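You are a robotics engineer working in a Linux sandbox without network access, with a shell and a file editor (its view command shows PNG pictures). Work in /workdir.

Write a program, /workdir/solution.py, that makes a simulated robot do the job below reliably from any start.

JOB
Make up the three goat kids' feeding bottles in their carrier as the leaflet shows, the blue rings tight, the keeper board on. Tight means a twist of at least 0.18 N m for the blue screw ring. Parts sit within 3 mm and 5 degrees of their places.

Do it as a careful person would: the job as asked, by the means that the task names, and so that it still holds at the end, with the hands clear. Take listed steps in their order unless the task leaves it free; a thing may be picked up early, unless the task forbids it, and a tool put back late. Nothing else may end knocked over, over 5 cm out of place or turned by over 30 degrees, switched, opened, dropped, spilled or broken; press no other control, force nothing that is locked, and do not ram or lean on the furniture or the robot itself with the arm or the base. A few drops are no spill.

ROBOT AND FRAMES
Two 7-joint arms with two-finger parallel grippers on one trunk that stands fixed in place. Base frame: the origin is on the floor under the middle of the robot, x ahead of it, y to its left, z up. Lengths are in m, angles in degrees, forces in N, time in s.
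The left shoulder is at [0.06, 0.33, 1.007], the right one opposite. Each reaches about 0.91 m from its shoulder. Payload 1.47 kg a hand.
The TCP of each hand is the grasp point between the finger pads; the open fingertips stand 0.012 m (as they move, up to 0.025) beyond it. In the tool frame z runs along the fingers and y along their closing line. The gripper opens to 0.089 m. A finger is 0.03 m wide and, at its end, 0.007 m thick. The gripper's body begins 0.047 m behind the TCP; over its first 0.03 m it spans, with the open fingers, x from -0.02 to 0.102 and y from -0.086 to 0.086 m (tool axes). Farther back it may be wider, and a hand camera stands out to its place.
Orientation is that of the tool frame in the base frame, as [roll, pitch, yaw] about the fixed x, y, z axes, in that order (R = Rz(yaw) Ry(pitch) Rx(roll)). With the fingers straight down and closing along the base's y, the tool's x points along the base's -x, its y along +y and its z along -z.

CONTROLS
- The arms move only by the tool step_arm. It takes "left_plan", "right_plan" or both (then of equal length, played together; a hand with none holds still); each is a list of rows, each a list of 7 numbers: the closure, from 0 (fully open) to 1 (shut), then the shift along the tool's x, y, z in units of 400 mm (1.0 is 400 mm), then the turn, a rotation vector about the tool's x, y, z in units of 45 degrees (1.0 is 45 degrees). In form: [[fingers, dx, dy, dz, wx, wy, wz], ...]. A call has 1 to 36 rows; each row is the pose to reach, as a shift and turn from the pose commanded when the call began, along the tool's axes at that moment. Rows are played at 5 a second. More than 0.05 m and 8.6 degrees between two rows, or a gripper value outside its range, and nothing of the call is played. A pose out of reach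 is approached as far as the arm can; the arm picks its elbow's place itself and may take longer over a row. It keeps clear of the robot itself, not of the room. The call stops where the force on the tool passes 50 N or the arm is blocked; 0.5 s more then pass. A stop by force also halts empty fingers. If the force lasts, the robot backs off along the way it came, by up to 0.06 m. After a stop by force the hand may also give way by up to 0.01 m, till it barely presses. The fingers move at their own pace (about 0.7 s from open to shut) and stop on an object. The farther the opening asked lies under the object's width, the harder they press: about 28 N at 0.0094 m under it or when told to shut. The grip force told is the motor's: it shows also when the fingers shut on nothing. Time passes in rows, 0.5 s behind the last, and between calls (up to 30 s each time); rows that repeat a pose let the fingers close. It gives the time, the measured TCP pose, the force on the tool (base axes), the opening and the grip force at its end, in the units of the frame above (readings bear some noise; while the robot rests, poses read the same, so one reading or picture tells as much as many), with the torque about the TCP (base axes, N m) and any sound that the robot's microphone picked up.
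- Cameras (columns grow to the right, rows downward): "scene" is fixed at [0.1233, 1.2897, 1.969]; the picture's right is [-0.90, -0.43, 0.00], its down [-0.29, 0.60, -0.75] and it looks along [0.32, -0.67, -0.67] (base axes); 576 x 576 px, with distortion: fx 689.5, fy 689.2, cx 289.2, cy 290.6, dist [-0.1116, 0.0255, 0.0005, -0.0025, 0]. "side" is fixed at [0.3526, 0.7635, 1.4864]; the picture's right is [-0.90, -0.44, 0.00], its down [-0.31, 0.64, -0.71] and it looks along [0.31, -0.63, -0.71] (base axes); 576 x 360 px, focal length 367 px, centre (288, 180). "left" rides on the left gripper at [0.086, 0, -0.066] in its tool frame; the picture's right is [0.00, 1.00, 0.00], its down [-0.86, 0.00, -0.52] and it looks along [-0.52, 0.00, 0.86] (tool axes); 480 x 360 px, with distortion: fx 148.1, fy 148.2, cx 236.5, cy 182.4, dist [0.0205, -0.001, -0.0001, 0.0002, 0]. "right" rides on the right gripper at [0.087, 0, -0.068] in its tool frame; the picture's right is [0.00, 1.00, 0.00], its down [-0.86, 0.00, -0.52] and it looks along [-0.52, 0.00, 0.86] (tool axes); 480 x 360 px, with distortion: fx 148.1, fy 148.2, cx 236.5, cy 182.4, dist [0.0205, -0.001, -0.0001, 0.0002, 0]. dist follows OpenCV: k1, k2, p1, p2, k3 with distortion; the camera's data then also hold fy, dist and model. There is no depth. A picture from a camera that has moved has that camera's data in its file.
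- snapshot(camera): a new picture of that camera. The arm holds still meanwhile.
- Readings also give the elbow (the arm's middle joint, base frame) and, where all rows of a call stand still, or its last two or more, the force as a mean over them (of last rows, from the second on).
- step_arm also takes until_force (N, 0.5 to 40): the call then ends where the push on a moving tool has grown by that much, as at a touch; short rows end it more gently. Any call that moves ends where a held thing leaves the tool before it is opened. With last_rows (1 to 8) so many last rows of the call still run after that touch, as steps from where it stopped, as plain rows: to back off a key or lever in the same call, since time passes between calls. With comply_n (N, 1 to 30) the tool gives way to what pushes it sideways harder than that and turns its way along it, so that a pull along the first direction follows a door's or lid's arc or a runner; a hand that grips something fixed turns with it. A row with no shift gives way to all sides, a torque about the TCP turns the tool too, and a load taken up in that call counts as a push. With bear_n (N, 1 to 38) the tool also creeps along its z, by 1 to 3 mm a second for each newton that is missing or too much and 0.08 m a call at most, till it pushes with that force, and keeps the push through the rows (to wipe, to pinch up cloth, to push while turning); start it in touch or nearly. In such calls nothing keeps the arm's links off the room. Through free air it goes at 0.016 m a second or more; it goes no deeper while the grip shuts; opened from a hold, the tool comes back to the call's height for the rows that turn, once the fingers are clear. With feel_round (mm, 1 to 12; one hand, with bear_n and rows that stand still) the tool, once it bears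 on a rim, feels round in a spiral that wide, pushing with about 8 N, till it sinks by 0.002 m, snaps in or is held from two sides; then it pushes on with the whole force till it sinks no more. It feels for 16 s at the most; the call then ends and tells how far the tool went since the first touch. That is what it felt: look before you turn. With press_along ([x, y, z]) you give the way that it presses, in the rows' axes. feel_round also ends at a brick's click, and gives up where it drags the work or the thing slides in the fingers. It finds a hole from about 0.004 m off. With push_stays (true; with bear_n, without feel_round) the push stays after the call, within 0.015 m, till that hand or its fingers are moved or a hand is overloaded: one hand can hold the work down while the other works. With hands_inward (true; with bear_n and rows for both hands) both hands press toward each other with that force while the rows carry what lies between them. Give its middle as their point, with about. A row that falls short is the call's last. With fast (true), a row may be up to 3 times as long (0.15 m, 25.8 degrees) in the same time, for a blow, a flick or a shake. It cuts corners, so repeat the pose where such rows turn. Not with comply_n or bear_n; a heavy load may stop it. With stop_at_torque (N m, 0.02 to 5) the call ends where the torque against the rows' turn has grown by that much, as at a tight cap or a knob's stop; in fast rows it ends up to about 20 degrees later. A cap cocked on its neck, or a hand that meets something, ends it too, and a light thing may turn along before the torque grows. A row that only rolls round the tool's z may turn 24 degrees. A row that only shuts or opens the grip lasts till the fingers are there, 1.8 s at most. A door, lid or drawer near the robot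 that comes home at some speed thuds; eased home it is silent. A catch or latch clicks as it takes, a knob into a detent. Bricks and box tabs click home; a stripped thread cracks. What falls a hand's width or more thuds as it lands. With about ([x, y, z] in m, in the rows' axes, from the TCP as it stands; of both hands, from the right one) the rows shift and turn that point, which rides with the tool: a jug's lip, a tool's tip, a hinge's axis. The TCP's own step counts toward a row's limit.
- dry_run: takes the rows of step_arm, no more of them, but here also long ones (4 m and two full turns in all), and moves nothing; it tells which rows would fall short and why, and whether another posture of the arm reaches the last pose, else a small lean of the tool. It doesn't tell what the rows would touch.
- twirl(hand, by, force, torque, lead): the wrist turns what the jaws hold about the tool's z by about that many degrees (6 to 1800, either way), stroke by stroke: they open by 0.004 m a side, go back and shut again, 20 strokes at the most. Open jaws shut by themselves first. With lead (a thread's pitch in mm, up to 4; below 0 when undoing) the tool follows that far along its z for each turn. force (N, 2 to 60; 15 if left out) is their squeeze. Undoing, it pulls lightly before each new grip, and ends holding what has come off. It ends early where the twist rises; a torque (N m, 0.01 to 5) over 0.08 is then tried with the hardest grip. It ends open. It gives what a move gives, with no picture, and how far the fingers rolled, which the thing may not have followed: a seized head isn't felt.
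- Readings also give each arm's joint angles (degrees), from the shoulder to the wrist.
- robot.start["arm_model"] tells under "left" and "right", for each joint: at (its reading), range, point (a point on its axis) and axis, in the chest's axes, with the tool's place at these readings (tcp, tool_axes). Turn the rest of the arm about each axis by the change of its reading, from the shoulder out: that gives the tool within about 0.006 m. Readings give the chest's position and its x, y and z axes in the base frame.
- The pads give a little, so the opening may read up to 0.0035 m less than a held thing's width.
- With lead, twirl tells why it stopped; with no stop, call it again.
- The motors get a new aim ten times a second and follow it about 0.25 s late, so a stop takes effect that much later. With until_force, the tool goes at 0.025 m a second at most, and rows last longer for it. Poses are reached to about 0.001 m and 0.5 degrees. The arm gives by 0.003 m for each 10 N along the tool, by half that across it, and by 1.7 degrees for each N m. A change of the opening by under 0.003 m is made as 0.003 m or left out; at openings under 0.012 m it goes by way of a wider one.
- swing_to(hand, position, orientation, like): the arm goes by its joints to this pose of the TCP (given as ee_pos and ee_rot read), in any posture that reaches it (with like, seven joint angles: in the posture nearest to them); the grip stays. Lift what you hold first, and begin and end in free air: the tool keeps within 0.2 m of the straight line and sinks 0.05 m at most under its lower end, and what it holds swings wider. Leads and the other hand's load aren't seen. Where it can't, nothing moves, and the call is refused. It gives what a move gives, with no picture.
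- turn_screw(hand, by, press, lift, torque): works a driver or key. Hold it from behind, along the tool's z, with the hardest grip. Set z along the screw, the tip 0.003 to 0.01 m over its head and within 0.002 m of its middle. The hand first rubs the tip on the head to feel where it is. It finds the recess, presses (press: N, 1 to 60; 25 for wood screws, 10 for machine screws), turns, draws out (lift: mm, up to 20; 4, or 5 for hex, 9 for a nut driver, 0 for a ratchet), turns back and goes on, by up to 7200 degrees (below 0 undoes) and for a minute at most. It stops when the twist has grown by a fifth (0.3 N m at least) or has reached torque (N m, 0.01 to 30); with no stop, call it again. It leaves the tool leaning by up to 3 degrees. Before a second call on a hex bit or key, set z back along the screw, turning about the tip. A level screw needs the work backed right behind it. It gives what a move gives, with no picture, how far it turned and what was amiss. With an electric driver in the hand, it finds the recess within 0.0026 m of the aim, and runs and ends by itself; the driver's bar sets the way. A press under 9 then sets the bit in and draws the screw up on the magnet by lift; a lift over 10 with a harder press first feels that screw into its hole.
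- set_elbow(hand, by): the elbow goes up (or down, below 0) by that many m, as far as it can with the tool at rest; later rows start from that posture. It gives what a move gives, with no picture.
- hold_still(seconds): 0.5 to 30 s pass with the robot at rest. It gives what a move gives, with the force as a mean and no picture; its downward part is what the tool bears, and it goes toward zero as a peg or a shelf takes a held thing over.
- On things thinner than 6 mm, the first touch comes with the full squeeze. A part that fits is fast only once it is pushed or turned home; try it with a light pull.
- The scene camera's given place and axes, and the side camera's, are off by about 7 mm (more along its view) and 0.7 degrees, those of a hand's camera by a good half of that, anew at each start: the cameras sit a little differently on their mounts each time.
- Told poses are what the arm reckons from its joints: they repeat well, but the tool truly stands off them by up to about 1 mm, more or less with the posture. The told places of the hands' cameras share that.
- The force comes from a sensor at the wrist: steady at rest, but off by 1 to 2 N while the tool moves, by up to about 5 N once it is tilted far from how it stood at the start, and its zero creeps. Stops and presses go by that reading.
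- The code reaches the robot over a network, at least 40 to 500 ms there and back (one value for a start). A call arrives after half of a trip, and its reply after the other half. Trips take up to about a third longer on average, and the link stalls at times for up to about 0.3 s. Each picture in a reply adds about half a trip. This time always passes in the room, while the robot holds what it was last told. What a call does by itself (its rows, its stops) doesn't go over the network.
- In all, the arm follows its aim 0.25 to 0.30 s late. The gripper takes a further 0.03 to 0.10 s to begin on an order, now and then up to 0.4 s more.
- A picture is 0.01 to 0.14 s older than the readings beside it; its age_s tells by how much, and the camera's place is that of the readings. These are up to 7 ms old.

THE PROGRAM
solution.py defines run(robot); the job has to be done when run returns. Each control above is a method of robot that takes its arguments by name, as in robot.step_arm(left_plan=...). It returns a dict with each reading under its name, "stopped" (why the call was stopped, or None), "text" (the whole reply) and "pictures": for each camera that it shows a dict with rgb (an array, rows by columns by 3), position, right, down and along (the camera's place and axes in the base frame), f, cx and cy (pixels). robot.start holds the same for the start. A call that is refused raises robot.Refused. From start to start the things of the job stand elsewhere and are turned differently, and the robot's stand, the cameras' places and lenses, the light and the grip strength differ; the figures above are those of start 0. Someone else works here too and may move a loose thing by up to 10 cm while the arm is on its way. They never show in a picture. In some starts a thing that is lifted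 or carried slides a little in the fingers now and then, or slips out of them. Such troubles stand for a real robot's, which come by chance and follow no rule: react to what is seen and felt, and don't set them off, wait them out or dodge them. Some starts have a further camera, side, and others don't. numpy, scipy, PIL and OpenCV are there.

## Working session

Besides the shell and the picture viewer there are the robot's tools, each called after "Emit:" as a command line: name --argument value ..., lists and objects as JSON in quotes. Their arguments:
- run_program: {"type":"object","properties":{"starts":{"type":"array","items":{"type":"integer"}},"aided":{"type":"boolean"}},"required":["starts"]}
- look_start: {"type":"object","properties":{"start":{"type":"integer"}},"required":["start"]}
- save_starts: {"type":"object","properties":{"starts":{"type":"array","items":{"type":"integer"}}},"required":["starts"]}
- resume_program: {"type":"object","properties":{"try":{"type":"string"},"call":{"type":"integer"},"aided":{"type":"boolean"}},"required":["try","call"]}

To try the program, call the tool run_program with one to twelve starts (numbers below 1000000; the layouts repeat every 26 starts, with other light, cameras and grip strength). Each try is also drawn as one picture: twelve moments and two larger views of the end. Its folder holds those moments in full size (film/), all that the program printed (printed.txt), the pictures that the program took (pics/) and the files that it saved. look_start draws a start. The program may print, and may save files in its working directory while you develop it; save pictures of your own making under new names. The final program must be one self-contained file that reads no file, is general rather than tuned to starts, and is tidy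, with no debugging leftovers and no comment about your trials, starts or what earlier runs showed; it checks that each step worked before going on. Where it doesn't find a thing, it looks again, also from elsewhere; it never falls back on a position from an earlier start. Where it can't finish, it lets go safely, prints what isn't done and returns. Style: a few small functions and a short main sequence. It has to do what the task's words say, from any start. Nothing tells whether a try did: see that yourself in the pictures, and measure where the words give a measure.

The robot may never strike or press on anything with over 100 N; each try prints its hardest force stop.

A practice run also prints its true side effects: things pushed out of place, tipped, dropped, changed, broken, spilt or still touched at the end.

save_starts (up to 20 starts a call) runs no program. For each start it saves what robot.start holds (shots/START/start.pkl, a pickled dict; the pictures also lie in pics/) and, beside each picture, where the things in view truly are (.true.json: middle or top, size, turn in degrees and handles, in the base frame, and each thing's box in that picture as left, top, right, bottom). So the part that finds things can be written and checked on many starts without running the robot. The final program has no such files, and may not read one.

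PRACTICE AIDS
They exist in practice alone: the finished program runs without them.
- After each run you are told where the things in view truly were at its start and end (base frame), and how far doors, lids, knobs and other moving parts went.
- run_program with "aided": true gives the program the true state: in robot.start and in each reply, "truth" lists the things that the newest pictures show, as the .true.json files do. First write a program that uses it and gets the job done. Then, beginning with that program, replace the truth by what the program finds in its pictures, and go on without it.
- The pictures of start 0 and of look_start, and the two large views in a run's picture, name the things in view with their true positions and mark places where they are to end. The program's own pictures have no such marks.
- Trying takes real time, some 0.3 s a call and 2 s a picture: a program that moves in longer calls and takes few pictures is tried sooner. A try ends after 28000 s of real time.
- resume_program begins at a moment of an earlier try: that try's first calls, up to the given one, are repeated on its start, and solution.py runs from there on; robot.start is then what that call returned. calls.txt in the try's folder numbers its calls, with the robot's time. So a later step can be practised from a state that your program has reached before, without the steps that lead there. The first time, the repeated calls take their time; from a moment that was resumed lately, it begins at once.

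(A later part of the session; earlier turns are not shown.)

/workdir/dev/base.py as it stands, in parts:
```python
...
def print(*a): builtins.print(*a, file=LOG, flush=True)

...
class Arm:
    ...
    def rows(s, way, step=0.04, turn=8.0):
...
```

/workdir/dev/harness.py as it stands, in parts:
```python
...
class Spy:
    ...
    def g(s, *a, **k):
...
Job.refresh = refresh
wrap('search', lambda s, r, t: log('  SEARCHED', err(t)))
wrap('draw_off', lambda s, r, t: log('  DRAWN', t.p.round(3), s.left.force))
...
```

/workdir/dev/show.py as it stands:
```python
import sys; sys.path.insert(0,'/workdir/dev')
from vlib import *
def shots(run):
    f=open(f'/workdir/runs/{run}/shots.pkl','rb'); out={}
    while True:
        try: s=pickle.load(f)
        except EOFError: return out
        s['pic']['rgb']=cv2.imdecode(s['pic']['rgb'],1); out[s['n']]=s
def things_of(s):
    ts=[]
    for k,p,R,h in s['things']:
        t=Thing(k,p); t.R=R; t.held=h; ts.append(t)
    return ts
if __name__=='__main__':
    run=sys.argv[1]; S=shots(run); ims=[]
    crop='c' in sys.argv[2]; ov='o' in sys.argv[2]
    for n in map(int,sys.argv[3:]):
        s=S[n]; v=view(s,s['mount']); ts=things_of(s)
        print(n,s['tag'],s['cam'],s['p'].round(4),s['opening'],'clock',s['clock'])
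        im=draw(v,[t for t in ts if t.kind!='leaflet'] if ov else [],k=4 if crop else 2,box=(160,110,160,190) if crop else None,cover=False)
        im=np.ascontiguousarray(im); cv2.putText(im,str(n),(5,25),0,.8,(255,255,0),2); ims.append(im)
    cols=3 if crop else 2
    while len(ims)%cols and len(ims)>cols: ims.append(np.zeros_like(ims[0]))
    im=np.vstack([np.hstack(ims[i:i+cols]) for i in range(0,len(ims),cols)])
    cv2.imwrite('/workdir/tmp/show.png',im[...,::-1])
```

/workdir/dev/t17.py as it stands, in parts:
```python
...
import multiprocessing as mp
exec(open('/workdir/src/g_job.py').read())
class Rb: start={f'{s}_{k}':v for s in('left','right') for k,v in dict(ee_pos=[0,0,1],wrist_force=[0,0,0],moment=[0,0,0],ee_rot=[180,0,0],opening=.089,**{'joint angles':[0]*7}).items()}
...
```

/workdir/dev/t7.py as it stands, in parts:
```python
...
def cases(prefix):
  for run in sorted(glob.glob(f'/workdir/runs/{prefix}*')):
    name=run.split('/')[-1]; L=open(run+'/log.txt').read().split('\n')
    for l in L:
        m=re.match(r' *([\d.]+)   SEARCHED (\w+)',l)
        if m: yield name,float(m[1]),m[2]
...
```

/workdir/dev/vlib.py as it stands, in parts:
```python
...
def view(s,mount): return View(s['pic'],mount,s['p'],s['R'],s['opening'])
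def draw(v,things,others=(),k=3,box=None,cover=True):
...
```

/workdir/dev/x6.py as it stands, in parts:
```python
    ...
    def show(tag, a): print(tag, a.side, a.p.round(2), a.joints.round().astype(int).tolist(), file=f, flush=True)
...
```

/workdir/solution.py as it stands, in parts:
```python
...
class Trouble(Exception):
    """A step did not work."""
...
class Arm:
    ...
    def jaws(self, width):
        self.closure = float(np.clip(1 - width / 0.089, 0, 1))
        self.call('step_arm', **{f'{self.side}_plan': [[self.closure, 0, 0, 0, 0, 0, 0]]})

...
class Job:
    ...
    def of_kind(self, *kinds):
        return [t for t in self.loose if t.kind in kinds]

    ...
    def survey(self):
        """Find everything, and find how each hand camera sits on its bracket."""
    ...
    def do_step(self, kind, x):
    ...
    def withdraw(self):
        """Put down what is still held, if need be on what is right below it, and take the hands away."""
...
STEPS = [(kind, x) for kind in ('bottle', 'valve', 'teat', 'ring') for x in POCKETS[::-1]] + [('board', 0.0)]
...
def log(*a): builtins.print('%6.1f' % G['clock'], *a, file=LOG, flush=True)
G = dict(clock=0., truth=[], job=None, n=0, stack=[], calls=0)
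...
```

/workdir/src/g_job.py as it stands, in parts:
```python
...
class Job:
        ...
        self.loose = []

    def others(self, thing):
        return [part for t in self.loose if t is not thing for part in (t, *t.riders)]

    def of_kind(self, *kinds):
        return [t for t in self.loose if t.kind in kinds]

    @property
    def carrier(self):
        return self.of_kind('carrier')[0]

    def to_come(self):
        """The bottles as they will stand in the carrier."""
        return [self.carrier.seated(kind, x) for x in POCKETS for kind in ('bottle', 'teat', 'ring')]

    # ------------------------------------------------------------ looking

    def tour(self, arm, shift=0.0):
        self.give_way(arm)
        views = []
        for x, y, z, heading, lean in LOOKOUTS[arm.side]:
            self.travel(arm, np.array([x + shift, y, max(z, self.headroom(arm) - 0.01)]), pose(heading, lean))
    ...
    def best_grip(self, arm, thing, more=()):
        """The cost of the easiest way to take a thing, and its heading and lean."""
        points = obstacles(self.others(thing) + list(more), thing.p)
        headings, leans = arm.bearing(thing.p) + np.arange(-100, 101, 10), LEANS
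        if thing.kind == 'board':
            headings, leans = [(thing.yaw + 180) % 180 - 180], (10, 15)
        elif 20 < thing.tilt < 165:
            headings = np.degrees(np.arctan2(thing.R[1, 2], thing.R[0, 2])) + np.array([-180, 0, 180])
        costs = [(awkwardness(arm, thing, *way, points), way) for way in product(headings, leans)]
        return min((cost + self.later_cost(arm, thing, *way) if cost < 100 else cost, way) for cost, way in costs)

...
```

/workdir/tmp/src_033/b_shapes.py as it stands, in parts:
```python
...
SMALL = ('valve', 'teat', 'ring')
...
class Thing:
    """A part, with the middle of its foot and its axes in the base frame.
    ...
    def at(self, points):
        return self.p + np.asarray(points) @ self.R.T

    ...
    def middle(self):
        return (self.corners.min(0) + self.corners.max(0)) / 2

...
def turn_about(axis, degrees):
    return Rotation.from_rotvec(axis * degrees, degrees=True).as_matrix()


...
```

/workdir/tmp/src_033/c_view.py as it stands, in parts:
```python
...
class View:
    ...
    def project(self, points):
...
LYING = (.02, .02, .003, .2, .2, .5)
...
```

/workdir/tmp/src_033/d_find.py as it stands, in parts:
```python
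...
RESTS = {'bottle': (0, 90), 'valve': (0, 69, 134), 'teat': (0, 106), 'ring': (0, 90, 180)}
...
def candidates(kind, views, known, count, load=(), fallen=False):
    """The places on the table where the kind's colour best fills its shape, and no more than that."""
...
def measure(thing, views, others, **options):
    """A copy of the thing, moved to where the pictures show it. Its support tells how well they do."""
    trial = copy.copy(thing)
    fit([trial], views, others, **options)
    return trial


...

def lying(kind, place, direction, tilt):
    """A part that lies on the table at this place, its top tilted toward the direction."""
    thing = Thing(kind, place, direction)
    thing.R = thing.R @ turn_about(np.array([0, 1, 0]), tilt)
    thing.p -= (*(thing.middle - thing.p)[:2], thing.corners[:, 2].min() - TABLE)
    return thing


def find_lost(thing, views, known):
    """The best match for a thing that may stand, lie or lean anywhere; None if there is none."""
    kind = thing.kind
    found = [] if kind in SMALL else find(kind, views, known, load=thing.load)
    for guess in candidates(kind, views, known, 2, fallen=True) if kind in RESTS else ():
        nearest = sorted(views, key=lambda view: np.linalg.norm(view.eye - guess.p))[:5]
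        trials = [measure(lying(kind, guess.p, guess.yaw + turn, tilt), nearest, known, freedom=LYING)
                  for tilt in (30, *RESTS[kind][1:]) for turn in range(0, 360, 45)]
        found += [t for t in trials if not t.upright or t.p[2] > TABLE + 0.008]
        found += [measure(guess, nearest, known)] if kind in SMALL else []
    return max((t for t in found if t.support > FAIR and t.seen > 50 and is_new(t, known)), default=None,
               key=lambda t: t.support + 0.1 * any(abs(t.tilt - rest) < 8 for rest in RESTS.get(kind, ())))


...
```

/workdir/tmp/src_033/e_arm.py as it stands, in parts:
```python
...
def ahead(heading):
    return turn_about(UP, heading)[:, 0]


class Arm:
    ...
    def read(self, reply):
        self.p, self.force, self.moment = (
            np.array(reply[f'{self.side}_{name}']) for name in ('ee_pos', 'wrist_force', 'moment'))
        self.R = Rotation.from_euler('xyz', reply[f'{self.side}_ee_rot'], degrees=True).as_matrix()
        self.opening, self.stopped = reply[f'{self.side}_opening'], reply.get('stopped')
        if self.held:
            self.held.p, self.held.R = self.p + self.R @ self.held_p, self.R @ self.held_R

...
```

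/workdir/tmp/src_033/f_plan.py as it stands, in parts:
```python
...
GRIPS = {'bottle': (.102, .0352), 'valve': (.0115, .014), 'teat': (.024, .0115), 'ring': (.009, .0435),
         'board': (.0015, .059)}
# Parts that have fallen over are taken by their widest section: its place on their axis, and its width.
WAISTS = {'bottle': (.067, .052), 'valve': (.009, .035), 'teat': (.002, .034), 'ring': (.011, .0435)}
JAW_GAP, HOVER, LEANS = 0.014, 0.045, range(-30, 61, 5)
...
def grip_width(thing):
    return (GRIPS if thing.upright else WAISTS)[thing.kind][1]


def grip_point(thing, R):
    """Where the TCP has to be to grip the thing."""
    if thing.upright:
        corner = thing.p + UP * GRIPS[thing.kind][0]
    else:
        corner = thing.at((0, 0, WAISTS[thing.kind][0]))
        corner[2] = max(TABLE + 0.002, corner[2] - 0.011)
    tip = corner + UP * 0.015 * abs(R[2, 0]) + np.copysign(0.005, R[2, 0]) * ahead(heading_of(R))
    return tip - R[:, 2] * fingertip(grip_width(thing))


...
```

```bash
cd /workdir && grep -H "DROP" runs/0{14,16,19,26,28,33}*/log.txt | sed -E "s/runs\///; s/\/log.txt//; s/\{'name.*'centre': (\[[^]]*\]).*'tilt': ([0-9]+).*/\1 t\2/" | cut -c1-130; grep -H "left the tool" runs/0{14,16,19,26,28,33}*/log.txt | grep TEXT | sed -E "s/runs\///; s/\/log.txt//" | cut -c1-90; grep -h "lower" runs/033*/log.txt | awk '{k=$3; if(!(k in mn)||$5<mn[k])mn[k]=$5; if($5>mx[k])mx[k]=$5} END{for(k in mn)print k,mn[k],mx[k]}'; grep -h "MISS" runs/033*/log.txt | sed -E 's/.*held ([a-z]+).*MISS \[(.*)\]/\1 \2/' | awk '{d=sqrt($2*$2+$3*$3); n[$1]++; s[$1]+=d; if(d>m[$1])m[$1]=d} END{for(k in n)print k,n[k],s[k]/n[k],m[k]}'
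```

```text
019_start10: 274.7    DROP left [0.6268, 0.0203, 0.9465] 0.0 valve [0.642, -0.07, 0.751] t0
019_start2:  84.9    DROP left [0.7379, 0.4677, 0.8887] 0.0 bottle [0.735, 0.469, 0.799] t0
019_start8: 226.6    DROP left [0.6358, 0.0481, 0.9469] 0.0 valve [0.677, -0.045, 0.757] t37
026_start44:  57.0    DROP left [0.6331, 0.1335, 1.0236] 0.0 bottle [0.713, 0.391, 0.799] t0
026_start44: 256.5    DROP left [0.6389, -0.2278, 0.9472] 0.0 valve [0.533, -0.265, 0.752] t134
026_start47: 204.4    DROP left [0.5529, -0.0763, 0.9464] 0.0 valve [0.535, -0.163, 0.751] t0
026_start49: 100.4    DROP left [0.6926, 0.4095, 0.8891] 0.0 bottle [0.693, 0.414, 0.799] t0
028_start53: 947.5    DROP left [0.5717, 0.1242, 0.9087] 0.0 board [0.579, 0.126, 0.746] t0
028_start55:  80.1    DROP left [0.6425, 0.2585, 1.0233] 0.0 bottle [0.708, 0.397, 0.799] t0
028_start62: 226.6    DROP left [0.6192, -0.0091, 0.9475] 0.0 valve [0.62, -0.088, 0.751] t0
033_start110: 130.4    DROP left [0.611, 0.3399, 1.0242] 0.0 bottle [0.761, 0.443, 0.799] t0
033_start111: 113.1    DROP left [0.6142, 0.3321, 1.0234] 0.0 bottle [0.559, 0.41, 0.766] t90
014_start1: 233.4    TEXT 163 stopped in row 1 (left hand): the held thing left the tool; 
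014_start1: 272.3    TEXT 185 stopped in row 1 (left hand): the held thing left the tool; 
014_start1: 273.8    TEXT 186 stopped in row 2 (left hand): the held thing left the tool; 
019_start10: 274.7    TEXT 157 fit_part/put_on/aim stopped in row 7 (left hand): the held 
019_start2:  84.9    TEXT 49 fit_part/fetch/try_to_take stopped in row 2 (left hand): the 
019_start8: 226.6    TEXT 125 fit_part/put_on/aim stopped in row 12 (left hand): the held 
026_start44:  57.0    TEXT 29 fit_part/put_on/aim stopped in row 11 (left hand): the held 
026_start44: 256.5    TEXT 158 fit_part/put_on/aim stopped in row 5 (left hand): the held 
026_start47: 204.4    TEXT 107 fit_part/put_on/aim stopped in row 5 (left hand): the held 
026_start49: 100.4    TEXT 49 fit_part/fetch/try_to_take stopped in row 2 (left hand): the
028_start53: 947.5    TEXT 489 fit_part/put_on/aim stopped in row 4 (left hand): the held 
028_start55:  80.1    TEXT 31 fit_part/put_on/aim stopped in row 7 (left hand): the held t
028_start62: 226.6    TEXT 122 fit_part/put_on/aim stopped in row 6 (left hand): the held 
033_start110: 130.4    TEXT 65 fit_part/put_on/aim stopped in row 9 (left hand): the held 
033_start111: 113.1    TEXT 52 fit_part/put_on/aim stopped in row 5 (left hand): the held 
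board -1.2 2.1
ring -0.5 7.4
teat -0.3 15.1
valve -1.6 2.1
bottle -1.5 12.4
board 12 0.631095 1.36015
ring 36 0.835981 1.61555
teat 36 0.979373 3.26497
valve 36 0.61089 1.58114
bottle 36 1.03344 2.80179
```

```bash
cd /workdir && cat > dev/drops3.py <<'EOF'

# ======== dev: releases in mid-carry, like the natural slip-outs ========
import random
PLAN = ('bottle', 'valve')
_call = Arm.call
def call(a, control, **kw):
    if G.get('armed') and control == 'step_arm' and G['stack'][-1:] == ['aim'] and a.held:
        G['armed'] = False; rows = kw['left_plan']; rnd = random.Random(int(abs(a.p[0] * a.p[1]) * 1e8))
        k = min(rnd.randint(1, 6), len(rows) - 3); rows = rows[:k + 3]
        for r in rows[k:]: r[0] = 1 - (a.width + .008) / .089
        _call(a, control, left_plan=rows); a.jaws(0); a.call('hold_still', seconds=2)
        G['truth'] = a.robot.snapshot(camera='scene')['truth']
        log('FALL', a.held.kind, 'row', k, [(u['centre'], u['tilt']) for u in G['truth'] if a.held.kind in u['name'] and (u['tilt'] > 5 or u['centre'][2] < .74)], 'call', G['calls'])
        raise Trouble('staged')
    _call(a, control, **kw)
Arm.call = call
def _run(robot):
    job = Job(robot); job.survey()
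    for step in STEPS[:6]:
        G['armed'] = step[0] in PLAN
        try: job.do_step(*step)
        except Trouble as t:
            log('TROUBLE gave up', t)
            if step[0] == 'bottle': break
            bad = max(job.of_kind('valve'), key=lambda t: min(np.linalg.norm(t.middle - u['centre']) for u in G['truth'] if 'valve' in u['name']) + t.tilt); job.loose.remove(bad)
    job.withdraw()
EOF
dev/mk h; cat dev/drops3.py >> solution.py
```

```text
1168 solution.py
```

Emit:
run_program --starts '[1,5,12,15,19,23]' --aided true

```text
start 1: the program ran to its end; ended at 672 s after 370 calls; force stops 0; side effects: none; picture: runs/034_start1/film.png
truly, at the start (base frame, m): wooden bottle carrier middle [0.75, 0.152, 0.807], turned -97.0 degrees; square feeding bottle middle [0.625, 0.331, 0.799], turned -77.0 degrees; yellow flow valve middle [0.652, -0.133, 0.751], turned -82.0 degrees; red rubber teat middle [0.668, -0.068, 0.764], turned -86.0 degrees; square feeding bottle middle [0.661, 0.528, 0.799], turned -60.0 degrees; yellow flow valve middle [0.582, -0.092, 0.751], turned -123.0 degrees; red rubber teat middle [0.739, -0.176, 0.764], turned -96.0 degrees; square feeding bottle middle [0.746, 0.366, 0.799], turned -94.0 degrees; yellow flow valve middle [0.586, -0.217, 0.751], turned -80.0 degrees; red rubber teat middle [0.655, -0.191, 0.764], turned -92.0 degrees; dark keeper board middle [0.571, 0.125, 0.746], turned -83.0 degrees; blue screw ring middle [0.764, -0.061, 0.751], turned 30.0 degrees; blue screw ring middle [0.866, -0.152, 0.751], turned 3.0 degrees; blue screw ring middle [0.741, -0.251, 0.751], turned -7.0 degrees
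truly, at the end (base frame, m): wooden bottle carrier middle [0.75, 0.152, 0.807], turned -97.0 degrees; square feeding bottle middle [0.738, 0.068, 0.814], turned -97.0 degrees; yellow flow valve middle [0.652, -0.133, 0.751], turned -82.0 degrees; red rubber teat middle [0.668, -0.068, 0.764], turned -86.0 degrees; square feeding bottle middle [0.626, 0.437, 0.773], turned -19.0 degrees; yellow flow valve middle [0.582, -0.092, 0.751], turned -123.0 degrees; red rubber teat middle [0.739, -0.176, 0.764], turned -96.0 degrees; square feeding bottle middle [0.746, 0.366, 0.799], turned -94.0 degrees; yellow flow valve middle [0.586, -0.217, 0.751], turned -80.0 degrees; red rubber teat middle [0.655, -0.191, 0.764], turned -92.0 degrees; dark keeper board middle [0.571, 0.125, 0.746], turned -83.0 degrees; blue screw ring middle [0.764, -0.061, 0.751], turned 30.0 degrees; blue screw ring middle [0.866, -0.152, 0.751], turned 3.0 degrees; blue screw ring middle [0.741, -0.251, 0.751], turned -7.0 degrees

start 5: the program ran to its end; ended at 303 s after 133 calls; force stops 0; side effects: none; picture: runs/034_start5/film.png
truly, at the start (base frame, m): wooden bottle carrier middle [0.71, 0.15, 0.807], turned -84.0 degrees; square feeding bottle middle [0.549, 0.409, 0.799], turned -82.0 degrees; yellow flow valve middle [0.644, -0.123, 0.751], turned -99.0 degrees; red rubber teat middle [0.556, -0.007, 0.764], turned -112.0 degrees; square feeding bottle middle [0.632, 0.501, 0.799], turned -76.0 degrees; yellow flow valve middle [0.593, -0.066, 0.751], turned -101.0 degrees; red rubber teat middle [0.654, -0.043, 0.764], turned -95.0 degrees; square feeding bottle middle [0.742, 0.449, 0.799], turned -51.0 degrees; yellow flow valve middle [0.567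, -0.163, 0.751], turned -55.0 degrees; red rubber teat middle [0.742, -0.19, 0.764], turned -60.0 degrees; dark keeper board middle [0.574, 0.183, 0.746], turned -99.0 degrees; blue screw ring middle [0.739, -0.065, 0.751], turned -30.0 degrees; blue screw ring middle [0.845, -0.101, 0.751], turned 16.0 degrees; blue screw ring middle [0.892, -0.181, 0.751], turned -30.0 degrees
truly, at the end (base frame, m): wooden bottle carrier middle [0.71, 0.15, 0.807], turned -84.0 degrees; square feeding bottle middle [0.719, 0.067, 0.814], turned -83.0 degrees; yellow flow valve middle [0.644, -0.123, 0.751], turned -99.0 degrees; red rubber teat middle [0.556, -0.007, 0.764], turned -112.0 degrees; square feeding bottle middle [0.709, 0.15, 0.814], turned -84.0 degrees; yellow flow valve middle [0.593, -0.066, 0.751], turned -101.0 degrees; red rubber teat middle [0.654, -0.043, 0.764], turned -95.0 degrees; square feeding bottle middle [0.762, 0.633, 0.766], turned 17.0 degrees; yellow flow valve middle [0.567, -0.163, 0.751], turned -55.0 degrees; red rubber teat middle [0.742, -0.19, 0.764], turned -60.0 degrees; dark keeper board middle [0.574, 0.183, 0.746], turned -99.0 degrees; blue screw ring middle [0.739, -0.065, 0.751], turned -30.0 degrees; blue screw ring middle [0.845, -0.101, 0.751], turned 16.0 degrees; blue screw ring middle [0.892, -0.181, 0.751], turned -30.0 degrees

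start 12: the program ran to its end; ended at 764 s after 374 calls; force stops 0; side effects: none; picture: runs/034_start12/film.png
truly, at the start (base frame, m): wooden bottle carrier middle [0.735, 0.137, 0.807], turned -81.0 degrees; square feeding bottle middle [0.618, 0.389, 0.799], turned -55.0 degrees; yellow flow valve middle [0.57, -0.011, 0.751], turned -86.0 degrees; red rubber teat middle [0.662, -0.068, 0.764], turned -111.0 degrees; square feeding bottle middle [0.574, 0.495, 0.799], turned -85.0 degrees; yellow flow valve middle [0.562, -0.111, 0.751], turned -89.0 degrees; red rubber teat middle [0.689, -0.133, 0.764], turned -93.0 degrees; square feeding bottle middle [0.715, 0.394, 0.799], turned -100.0 degrees; yellow flow valve middle [0.627, -0.131, 0.751], turned -57.0 degrees; red rubber teat middle [0.676, -0.244, 0.764], turned -87.0 degrees; dark keeper board middle [0.569, 0.175, 0.746], turned -94.0 degrees; blue screw ring middle [0.772, -0.075, 0.751], turned 12.0 degrees; blue screw ring middle [0.891, -0.132, 0.751], turned -32.0 degrees; blue screw ring middle [0.746, -0.218, 0.751], turned 2.0 degrees
truly, at the end (base frame, m): wooden bottle carrier middle [0.735, 0.137, 0.807], turned -81.0 degrees; square feeding bottle middle [0.636, 0.342, 0.766], turned -97.0 degrees; yellow flow valve middle [0.57, -0.011, 0.751], turned -86.0 degrees; red rubber teat middle [0.662, -0.068, 0.764], turned -111.0 degrees; square feeding bottle middle [0.748, 0.055, 0.814], turned -80.0 degrees; yellow flow valve middle [0.562, -0.111, 0.751], turned -89.0 degrees; red rubber teat middle [0.689, -0.133, 0.764], turned -93.0 degrees; square feeding bottle middle [0.689, 0.425, 0.773], turned 30.0 degrees; yellow flow valve middle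 [0.627, -0.131, 0.751], turned -57.0 degrees; red rubber teat middle [0.676, -0.244, 0.764], turned -87.0 degrees; dark keeper board middle [0.566, 0.173, 0.746], turned -93.0 degrees; blue screw ring middle [0.772, -0.075, 0.751], turned 12.0 degrees; blue screw ring middle [0.891, -0.132, 0.751], turned -32.0 degrees; blue screw ring middle [0.746, -0.218, 0.751], turned 2.0 degrees

start 15: the program ran to its end; ended at 1028 s after 554 calls; force stops 0; side effects: none; picture: runs/034_start15/film.png
truly, at the start (base frame, m): wooden bottle carrier middle [0.723, 0.135, 0.807], turned -69.0 degrees; square feeding bottle middle [0.573, 0.406, 0.799], turned -80.0 degrees; yellow flow valve middle [0.596, -0.067, 0.751], turned -70.0 degrees; red rubber teat middle [0.59, 0.004, 0.764], turned -73.0 degrees; square feeding bottle middle [0.652, 0.506, 0.799], turned -98.0 degrees; yellow flow valve middle [0.676, -0.071, 0.751], turned -82.0 degrees; red rubber teat middle [0.692, -0.137, 0.764], turned -109.0 degrees; square feeding bottle middle [0.793, 0.393, 0.799], turned -101.0 degrees; yellow flow valve middle [0.618, -0.13, 0.751], turned -63.0 degrees; red rubber teat middle [0.683, -0.21, 0.764], turned -99.0 degrees; dark keeper board middle [0.557, 0.202, 0.746], turned -87.0 degrees; blue screw ring middle [0.76, -0.073, 0.751], turned -24.0 degrees; blue screw ring middle [0.834, -0.176, 0.751], turned 5.0 degrees; blue screw ring middle [0.767, -0.252, 0.751], turned -5.0 degrees
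truly, at the end (base frame, m): wooden bottle carrier middle [0.723, 0.135, 0.807], turned -69.0 degrees; square feeding bottle middle [0.753, 0.056, 0.814], turned -69.0 degrees; yellow flow valve middle [0.753, 0.056, 0.876], turned -53.0 degrees; red rubber teat middle [0.59, 0.004, 0.764], turned -73.0 degrees; square feeding bottle middle [0.692, 0.213, 0.814], turned -68.0 degrees; yellow flow valve middle [0.723, 0.135, 0.876], turned -65.0 degrees; red rubber teat middle [0.692, -0.137, 0.764], turned -109.0 degrees; square feeding bottle middle [0.723, 0.135, 0.814], turned -70.0 degrees; yellow flow valve middle [0.692, 0.213, 0.876], turned 4.0 degrees; red rubber teat middle [0.683, -0.21, 0.764], turned -99.0 degrees; dark keeper board middle [0.557, 0.202, 0.746], turned -87.0 degrees; blue screw ring middle [0.76, -0.073, 0.751], turned -24.0 degrees; blue screw ring middle [0.834, -0.176, 0.751], turned 5.0 degrees; blue screw ring middle [0.767, -0.252, 0.751], turned -5.0 degrees

start 19: the program ran to its end; ended at 998 s after 502 calls; force stops 0; side effects: none; picture: runs/034_start19/film.png
truly, at the start (base frame, m): wooden bottle carrier middle [0.705, 0.191, 0.807], turned -90.0 degrees; square feeding bottle middle [0.55, 0.399, 0.799], turned -87.0 degrees; yellow flow valve middle [0.651, -0.078, 0.751], turned -72.0 degrees; red rubber teat middle [0.611, -0.009, 0.764], turned -62.0 degrees; square feeding bottle middle [0.66, 0.529, 0.799], turned -110.0 degrees; yellow flow valve middle [0.654, -0.171, 0.751], turned -67.0 degrees; red rubber teat middle [0.724, -0.098, 0.764], turned -94.0 degrees; square feeding bottle middle [0.72, 0.386, 0.799], turned -91.0 degrees; yellow flow valve middle [0.59, -0.207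, 0.751], turned -59.0 degrees; red rubber teat middle [0.768, -0.242, 0.764], turned -70.0 degrees; dark keeper board middle [0.596, 0.186, 0.746], turned -84.0 degrees; blue screw ring middle [0.767, 0.001, 0.751], turned 9.0 degrees; blue screw ring middle [0.901, -0.115, 0.751], turned 17.0 degrees; blue screw ring middle [0.83, -0.066, 0.751], turned 0.0 degrees
truly, at the end (base frame, m): wooden bottle carrier middle [0.705, 0.191, 0.807], turned -90.0 degrees; square feeding bottle middle [0.705, 0.275, 0.814], turned -1.0 degrees; yellow flow valve middle [0.705, 0.107, 0.876], turned -52.0 degrees; red rubber teat middle [0.611, -0.009, 0.764], turned -62.0 degrees; square feeding bottle middle [0.705, 0.191, 0.814], turned -179.0 degrees; yellow flow valve middle [0.706, 0.19, 0.876], turned -39.0 degrees; red rubber teat middle [0.724, -0.098, 0.764], turned -94.0 degrees; square feeding bottle middle [0.705, 0.106, 0.814], turned -90.0 degrees; yellow flow valve middle [0.705, 0.274, 0.876], turned 39.0 degrees; red rubber teat middle [0.768, -0.242, 0.764], turned -70.0 degrees; dark keeper board middle [0.596, 0.186, 0.746], turned -84.0 degrees; blue screw ring middle [0.767, 0.001, 0.751], turned 9.0 degrees; blue screw ring middle [0.901, -0.115, 0.751], turned 17.0 degrees; blue screw ring middle [0.83, -0.066, 0.751], turned 0.0 degrees

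start 23: the program ran to its end; ended at 985 s after 532 calls; force stops 0; side effects: none; picture: runs/034_start23/film.png
truly, at the start (base frame, m): wooden bottle carrier middle [0.707, 0.144, 0.807], turned -80.0 degrees; square feeding bottle middle [0.559, 0.391, 0.799], turned -101.0 degrees; yellow flow valve middle [0.57, 0.004, 0.751], turned -77.0 degrees; red rubber teat middle [0.685, -0.071, 0.764], turned -97.0 degrees; square feeding bottle middle [0.57, 0.523, 0.799], turned -60.0 degrees; yellow flow valve middle [0.547, -0.113, 0.751], turned -123.0 degrees; red rubber teat middle [0.692, -0.138, 0.764], turned -89.0 degrees; square feeding bottle middle [0.694, 0.409, 0.799], turned -83.0 degrees; yellow flow valve middle [0.618, -0.112, 0.751], turned -67.0 degrees; red rubber teat middle [0.677, -0.251, 0.764], turned -96.0 degrees; dark keeper board middle [0.557, 0.188, 0.746], turned -93.0 degrees; blue screw ring middle [0.769, -0.088, 0.751], turned -4.0 degrees; blue screw ring middle [0.858, -0.164, 0.751], turned -14.0 degrees; blue screw ring middle [0.777, -0.161, 0.751], turned 26.0 degrees
truly, at the end (base frame, m): wooden bottle carrier middle [0.707, 0.144, 0.807], turned -80.0 degrees; square feeding bottle middle [0.706, 0.144, 0.814], turned -171.0 degrees; yellow flow valve middle [0.721, 0.062, 0.876], turned -66.0 degrees; red rubber teat middle [0.685, -0.071, 0.764], turned -97.0 degrees; square feeding bottle middle [0.692, 0.227, 0.814], turned -81.0 degrees; yellow flow valve middle [0.693, 0.227, 0.876], turned -55.0 degrees; red rubber teat middle [0.692, -0.138, 0.764], turned -89.0 degrees; square feeding bottle middle [0.72, 0.062, 0.814], turned -80.0 degrees; yellow flow valve middle [0.706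, 0.144, 0.876], turned -131.0 degrees; red rubber teat middle [0.677, -0.251, 0.764], turned -96.0 degrees; dark keeper board middle [0.557, 0.188, 0.746], turned -93.0 degrees; blue screw ring middle [0.769, -0.088, 0.751], turned -4.0 degrees; blue screw ring middle [0.858, -0.164, 0.751], turned -14.0 degrees; blue screw ring middle [0.777, -0.161, 0.751], turned 26.0 degrees
```

```bash
cd /workdir; for s in 1 5 12 15 19 23; do echo == $s; grep -E "FALL|SEARCHED|TROUBLE (gave|in (search|make|free|set|fetch))|set_down|DONE|Error|ROOM" runs/034_start$s/log.txt | sed -E 's/ e\[[^]]*\]//; s/ y-?[0-9.]+ s.*//; s/ s[0-9.]+\/.*//; s/ call.*//; s/#[0-9]+ //; s/^ *[0-9.]+ +//; s/set_down left/put/; s/SEARCHED/S/; s/bottle/b/; s/valve/v/' | tr '\n' ';' | cut -c1-1100; echo; done
```

```text
== 1
FALL b row 1 [];S b tilt0/0;DONE b;FALL b row 2 [([0.626, 0.437, 0.773], 90)];TROUBLE in search a b is lost;TROUBLE in search a b is lost;TROUBLE in search a b is lost;TROUBLE in search a b is lost;TROUBLE gave up a b is lost;

== 5
FALL b row 4 [([0.762, 0.633, 0.766], 90)];S b tilt90/89;DONE b;FALL b row 1 [([0.762, 0.633, 0.766], 90)];S b tilt0/0;DONE b;TROUBLE in make_room there is no room to grip a b;TROUBLE in make_room there is no room to grip a b;TROUBLE in make_room there is no room to grip a b;TROUBLE in make_room there is no room to grip a b;TROUBLE in make_room there is no room to grip a b;TROUBLE gave up there is no room to grip a b;

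== 12
FALL b row 4 [([0.647, 0.35, 0.766], 90)];S b tilt90/90;DONE b;FALL b row 5 [([0.636, 0.342, 0.766], 90), ([0.689, 0.425, 0.773], 90)];TROUBLE in search a b is lost;TROUBLE in search a b is lost;TROUBLE in search a b is lost;TROUBLE in search a b is lost;TROUBLE gave up a b is lost;

== 15
FALL b row 2 [];S b tilt0/0;DONE b;FALL b row 4 [([0.738, 0.42, 0.766], 90)];S b tilt0/0;S b tilt90/89;put [0.593 0.444 0.871];S b tilt0/0;DONE b;FALL b row 3 [([0.693, 0.647, 0.766], 90)];S b tilt90/90;put [0.608 0.447 0.865];S b tilt90/89;put [0.783 0.46  0.86 ];S b tilt0/0;DONE b;FALL v row 1 [];S v tilt0/0;DONE v;FALL v row 3 [([0.651, -0.119, 0.752], 134)];S v tilt134/129;DONE v;set_down right [ 0.614 -0.259  0.816];S v tilt0/0;FALL v row 2 [];S v tilt0/0;DONE v;

== 19
FALL b row 5 [([0.611, 0.632, 0.766], 90)];S b tilt90/90;DONE b;FALL b row 5 [([0.523, 0.405, 0.766], 90), ([0.611, 0.632, 0.766], 90)];S b tilt90/89;put [0.765 0.517 0.859];S b tilt0/0;DONE b;put [0.593 0.422 0.864];S b tilt0/0;FALL b row 2 [];S b tilt0/0;DONE b;FALL v row 1 [];S v tilt0/0;DONE v;FALL v row 3 [([0.56, -0.174, 0.752], 134)];S v tilt134/130;DONE v;set_down right [ 0.586 -0.242  0.811];S v tilt0/0;FALL v row 1 [];S v tilt0/0;DONE v;

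== 23
FALL b row 3 [([0.611, 0.654, 0.766], 90)];S b tilt90/90;DONE b;FALL b row 2 [([0.69, 0.414, 0.766], 90), ([0.611, 0.654, 0.766], 90)];S b tilt90/92;put [0.768 0.461 0.857];S b tilt0/0;DONE b;put [0.762 0.461 0.86 ];S b tilt0/0;FALL b row 4 [];S b tilt0/0;DONE b;FALL v row 3 [([0.57, -0.128, 0.752], 134)];S v tilt134/131;DONE v;FALL v row 5 [([0.57, -0.128, 0.752], 134), ([0.59, -0.008, 0.752], 134)];S v tilt134/131;put [0.591 0.419 0.81 ];S v tilt0/0;DONE v;set_down right [ 0.588 -0.32   0.81 ];S v tilt0/0;FALL v row 2 [];S v tilt0/0;DONE v;
```

```bash
cd /workdir; python3 - <<'EOF'
def sub(f,old,new):
    s=open(f).read(); assert old in s,(f,old); open(f,'w').write(s.replace(old,new))
sub('src/b_shapes.py',"""    @property
    def upright(self):""","""    @property
    def pointing(self):
        \"\"\"The heading toward which its top is tilted.\"\"\"
        return np.degrees(np.arctan2(self.R[1, 2], self.R[0, 2]))

    @property
    def upright(self):""")
sub('src/d_find.py',"""def lying(kind, place, direction, tilt):
    \"\"\"A part that lies on the table at this place, its top tilted toward the direction.\"\"\"
    thing = Thing(kind, place, direction)
    thing.R = thing.R @ turn_about(np.array([0, 1, 0]), tilt)
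""","""def lying(kind, place, pointing, tilt, roll):
    \"\"\"A part that lies on the table at this place, rolled about its own axis.\"\"\"
    thing = Thing(kind, place)
    thing.R = Rotation.from_euler('ZYZ', (pointing, tilt, roll), degrees=True).as_matrix()
""")
sub('src/d_find.py',"""        trials = [measure(lying(kind, guess.p, guess.yaw + turn, tilt), nearest, known, freedom=LYING)
                  for tilt in (30, *RESTS[kind][1:]) for turn in range(0, 360, 45)]
""","""        ways = product(guess.yaw + np.arange(0, 360, 45), (30, *RESTS[kind][1:]), (0,) if kind in SMALL else (0, 45))
        trials = [measure(lying(kind, guess.p, *way), nearest, known, freedom=LYING) for way in ways]
""")
sub('src/f_plan.py',"""# Parts that have fallen over are taken by their widest section: its place on their axis, and its width.
WAISTS = {'bottle': (.067, .052), 'valve': (.009, .035), 'teat': (.002, .034), 'ring': (.011, .0435)}""",
"""# Parts that have fallen over are taken by their widest section, which is this far from their foot.
WAISTS = {'bottle': .067, 'valve': .009, 'teat': .002, 'ring': .011}""")
sub('src/f_plan.py',"""    return (GRIPS if thing.upright else WAISTS)[thing.kind][1]""",
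"""    return GRIPS[thing.kind][1] if thing.upright else np.ptp(thing.corners @ ahead(thing.pointing + 90))""")
sub('src/f_plan.py',"WAISTS[thing.kind][0]))","WAISTS[thing.kind]))")
sub('src/g_job.py',"headings = np.degrees(np.arctan2(thing.R[1, 2], thing.R[0, 2])) + np.array([-180, 0, 180])","headings = thing.pointing + np.array([-180, 0, 180])")
EOF
cat > dev/t22.py <<'EOF'
import sys; sys.path.insert(0,'/workdir/dev')
from show import *
def one(run):
    S=shots(run); ss=[s for s in S.values() if 'search/tour' in s['tag']]; out=[]
    for k in (-27,-18):
        part=ss[k:k+9]; views=[view(s,s['mount']) for s in part]; tr={tuple(u['centre']):u for s in part for u in s['truth'] if 'feeding' in u['name']}
        ts=things_of(part[0]); lost=max((t for t in ts if t.kind=='bottle'),key=lambda t:min(np.linalg.norm(t.at((0,0,.059))-c) for c in tr)); known=[t for t in ts if t is not lost]
        t0=time.time(); b=find_lost(lost,views,known)
        out.append((run,[c for c,u in tr.items() if u['tilt']>5],b and (b.at((0,0,.059)).round(3).tolist(),round(b.pointing),round(b.tilt),round(float(b.support),2),round(float(grip_width(b)),4)),round(time.time()-t0)))
    return out
if __name__=='__main__':
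    from multiprocessing import Pool
    with Pool(2) as p:
        for o in p.map(one,['034_start1','034_start12','032_start3','032_start24','034_start5']):
            for r in o: print(r)
EOF
python3 dev/t22.py
```

```text
multiprocessing.pool.RemoteTraceback: 
"""
Traceback (most recent call last):
  File "/workdir/dev/t22.py", line 7, in one
    ts=things_of(part[0]); lost=max((t for t in ts if t.kind=='bottle'),key=lambda t:min(np.linalg.norm(t.at((0,0,.059))-c) for c in tr)); known=[t for t in ts if t is not lost]
                 ~~~~^^^
IndexError: list index out of range
"""

The above exception was the direct cause of the following exception:

Traceback (most recent call last):
  File "/workdir/dev/t22.py", line 14, in <module>
    for o in p.map(one,['034_start1','034_start12','032_start3','032_start24','034_start5']):
             ~~~~~^^^^^^^^^^^^^^^^^^^^^^^^^^^^^^^^^^^^^^^^^^^^^^^^^^^^^^^^^^^^^^^^^^^^^^^^^^
IndexError: list index out of range
```

```bash
cd /workdir && sed -i "s/for k in (-27,-18):/for k in ((0,) if run=='034_start5' else (-27,-18)):/" dev/t22.py && python3 dev/t22.py 2>&1 | tail -12
```

```text
('034_start1', [(0.626, 0.437, 0.773)], ([0.628, 0.442, 0.774], -107, 85, 0.61, 0.0662), 8)
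('034_start1', [(0.626, 0.437, 0.773)], ([0.635, 0.461, 0.774], 71, 89, 0.65, 0.0662), 8)
('034_start12', [(0.636, 0.342, 0.766), (0.689, 0.425, 0.773)], ([0.691, 0.422, 0.775], 120, 90, 0.78, 0.0662), 8)
('034_start12', [(0.636, 0.342, 0.766), (0.689, 0.425, 0.773)], ([0.69, 0.422, 0.774], 120, 90, 0.76, 0.0662), 8)
('032_start3', [(0.668, 0.566, 0.773)], ([0.669, 0.566, 0.774], -154, 91, 0.71, 0.0661), 7)
('032_start3', [(0.668, 0.566, 0.773)], None, 7)
('032_start24', [(0.6, 0.52, 0.773)], ([0.601, 0.519, 0.774], 155, 89, 0.78, 0.0661), 8)
('032_start24', [(0.6, 0.52, 0.773)], ([0.601, 0.519, 0.774], 155, 89, 0.75, 0.0662), 8)
('034_start5', [(0.762, 0.633, 0.766)], ([0.763, 0.629, 0.768], 107, 90, 0.86, 0.0541), 7)
```

```bash
cd /workdir && cat > dev/t23.py <<'EOF'
import sys; sys.path.insert(0,'/workdir/dev')
from show import *
rows=[]
for run,k in (('034_start1',-27),('032_start3',-18)):
    S=shots(run); ss=[s for s in S.values() if 'search/tour' in s['tag']]
    part=ss[k:k+9]; views=[view(s,s['mount']) for s in part]; tr={tuple(u['centre']):u for s in part for u in s['truth'] if 'feeding' in u['name']}
    ts=things_of(part[0]); lost=max((t for t in ts if t.kind=='bottle'),key=lambda t:min(np.linalg.norm(t.at((0,0,.059))-c) for c in tr)); known=[t for t in ts if t is not lost]
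    c=[c for c,u in tr.items() if u['tilt']>5][0]
    print([(g.p[:2].round(3).tolist(),round(g.yaw)) for g in candidates('bottle',views,known,2,fallen=True)])
    nearest=sorted(views,key=lambda v:np.linalg.norm(v.eye-c))[:5]
    tr=[measure(lying('bottle',c,d,90,45),nearest,known,freedom=LYING) for d in range(0,360,15)]; b=max(tr,key=lambda t:t.support); print(run,b.pointing,b.support,b.at((0,0,.059)))
    ims=[]
    for v in nearest[:4]:
        x,y=np.clip(v.project(b.middle[None])[0].astype(int),60,(420,300)); ims.append(cv2.resize(draw(v,[b],known,k=3,box=(x-55,y-55,110,110),cover=False),(330,330)))
    rows.append(np.hstack(ims))
cv2.imwrite('/workdir/tmp/show.png',np.vstack(rows)[...,::-1])
EOF
python3 dev/t23.py
```

```text
[([0.628, 0.454], 70), ([0.62, 0.418], 70)]
034_start1 -109.02830546085927 0.926899341782892 [0.62719871 0.43723465 0.77447028]
[([0.68, 0.578], 30), ([0.648, 0.562], 30)]
032_start3 -152.99584827285437 0.8613630292625695 [0.66784699 0.5660861  0.7742696 ]
```

View /workdir/tmp/show.png

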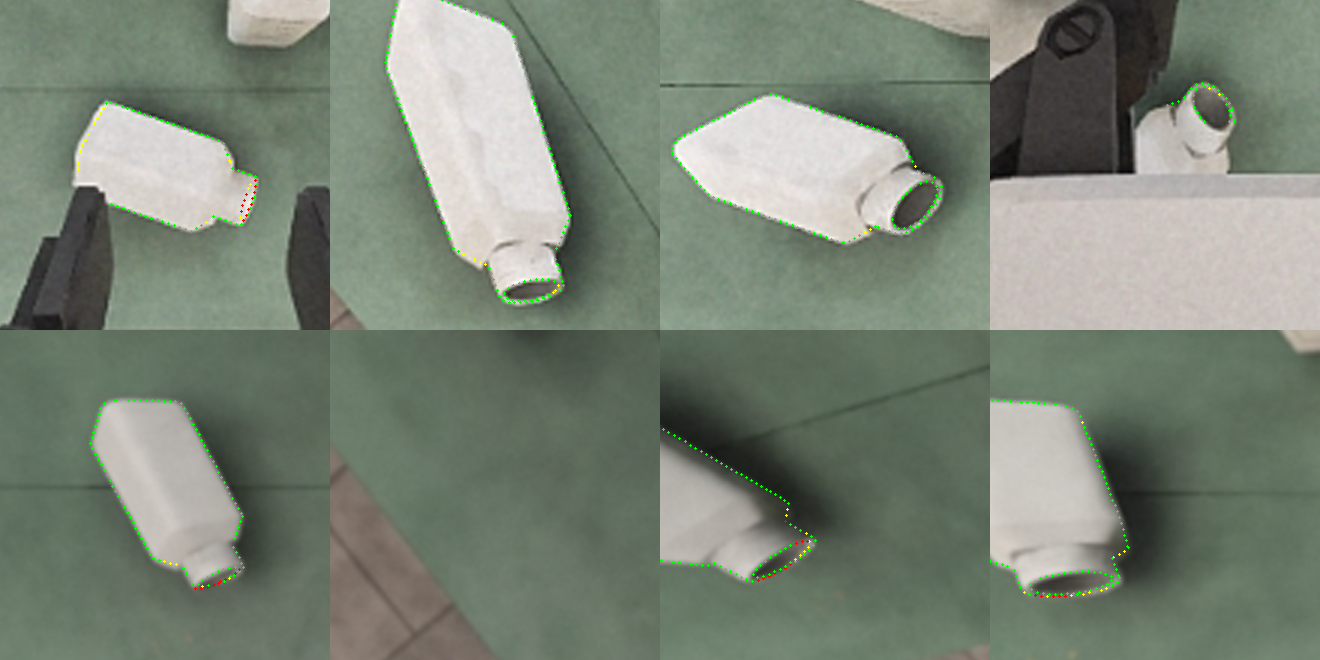

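```bash
cd /workdir && python3 - <<'EOF'
def sub(f,old,new):
    s=open(f).read(); assert old in s,(f,old); open(f,'w').write(s.replace(old,new))
sub('src/d_find.py',"def lying(kind, place, pointing, tilt, roll):","def lying(kind, place, pointing, tilt, roll=0):")
sub('src/d_find.py',"""def find_lost(thing""","""def fallen_poses(guess):
    \"\"\"The ways in which a part may lie or lean near the guessed place.\"\"\"
    if guess.kind == 'bottle':
        ways = product((-.02, -.01, 0, .01, .02), (0, 180), (0, 45))
        return [lying('bottle', guess.at((x, 0, 0)), guess.yaw + turn, 90, roll) for x, turn, roll in ways]
    return [lying(guess.kind, guess.p, *way) for way in product(range(0, 360, 45), (30, *RESTS[guess.kind][1:]))]


def find_lost(thing""")
sub('src/d_find.py',"""        ways = product(guess.yaw + np.arange(0, 360, 45), (30, *RESTS[kind][1:]), (0,) if kind in SMALL else (0, 45))
        trials = [measure(lying(kind, guess.p, *way), nearest, known, freedom=LYING) for way in ways]
""","""        trials = [measure(fallen, nearest, known, freedom=LYING) for fallen in fallen_poses(guess)]
""")
EOF
python3 dev/t22.py 2>&1 | tail -12
```

```text
('034_start1', [(0.626, 0.437, 0.773)], ([0.627, 0.437, 0.774], -109, 90, 0.93, 0.0661), 6)
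('034_start1', [(0.626, 0.437, 0.773)], ([0.627, 0.437, 0.774], -109, 90, 0.93, 0.0661), 6)
('034_start12', [(0.636, 0.342, 0.766), (0.689, 0.425, 0.773)], ([0.691, 0.422, 0.775], 120, 90, 0.79, 0.0662), 6)
('034_start12', [(0.636, 0.342, 0.766), (0.689, 0.425, 0.773)], ([0.69, 0.422, 0.775], 119, 90, 0.76, 0.0662), 7)
('032_start3', [(0.668, 0.566, 0.773)], ([0.668, 0.566, 0.774], -153, 91, 0.78, 0.0661), 6)
('032_start3', [(0.668, 0.566, 0.773)], ([0.668, 0.566, 0.774], -153, 90, 0.86, 0.0662), 6)
('032_start24', [(0.6, 0.52, 0.773)], ([0.601, 0.519, 0.774], 155, 89, 0.78, 0.0661), 6)
('032_start24', [(0.6, 0.52, 0.773)], ([0.601, 0.519, 0.774], 155, 89, 0.75, 0.0662), 6)
('034_start5', [(0.762, 0.633, 0.766)], ([0.763, 0.629, 0.768], 107, 90, 0.87, 0.0542), 5)
```

```bash
cd /workdir && sed -i 's/for step in STEPS\[:6\]:/for step in STEPS[:3]:/' dev/drops3.py && dev/mk h && cat dev/drops3.py >> solution.py; cat > dev/falls <<'EOF'
#!/bin/bash
cd /workdir; for d in runs/$1*; do echo "== $d"; grep -E "FALL|SEARCHED|TROUBLE (gave|in (search|make|free|set|fetch|aim|put))|set_down|DONE|Error|ROOM|UNSEEN" $d/log.txt | grep -v staged | sed -E 's/ e\[[^]]*\]//; s/ y-?[0-9.]+ s.*//; s/ s[0-9.]+\/.*//; s/ call.*//; s/#[0-9]+ //; s/^ *[0-9.]+ +//; s/set_down left/put/; s/SEARCHED/S/; s/bottle/b/; s/valve/v/' | uniq | tr '\n' ';' | cut -c1-${W:-900}; echo; done
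EOF
chmod +x dev/falls
```

```text
1180 solution.py
```

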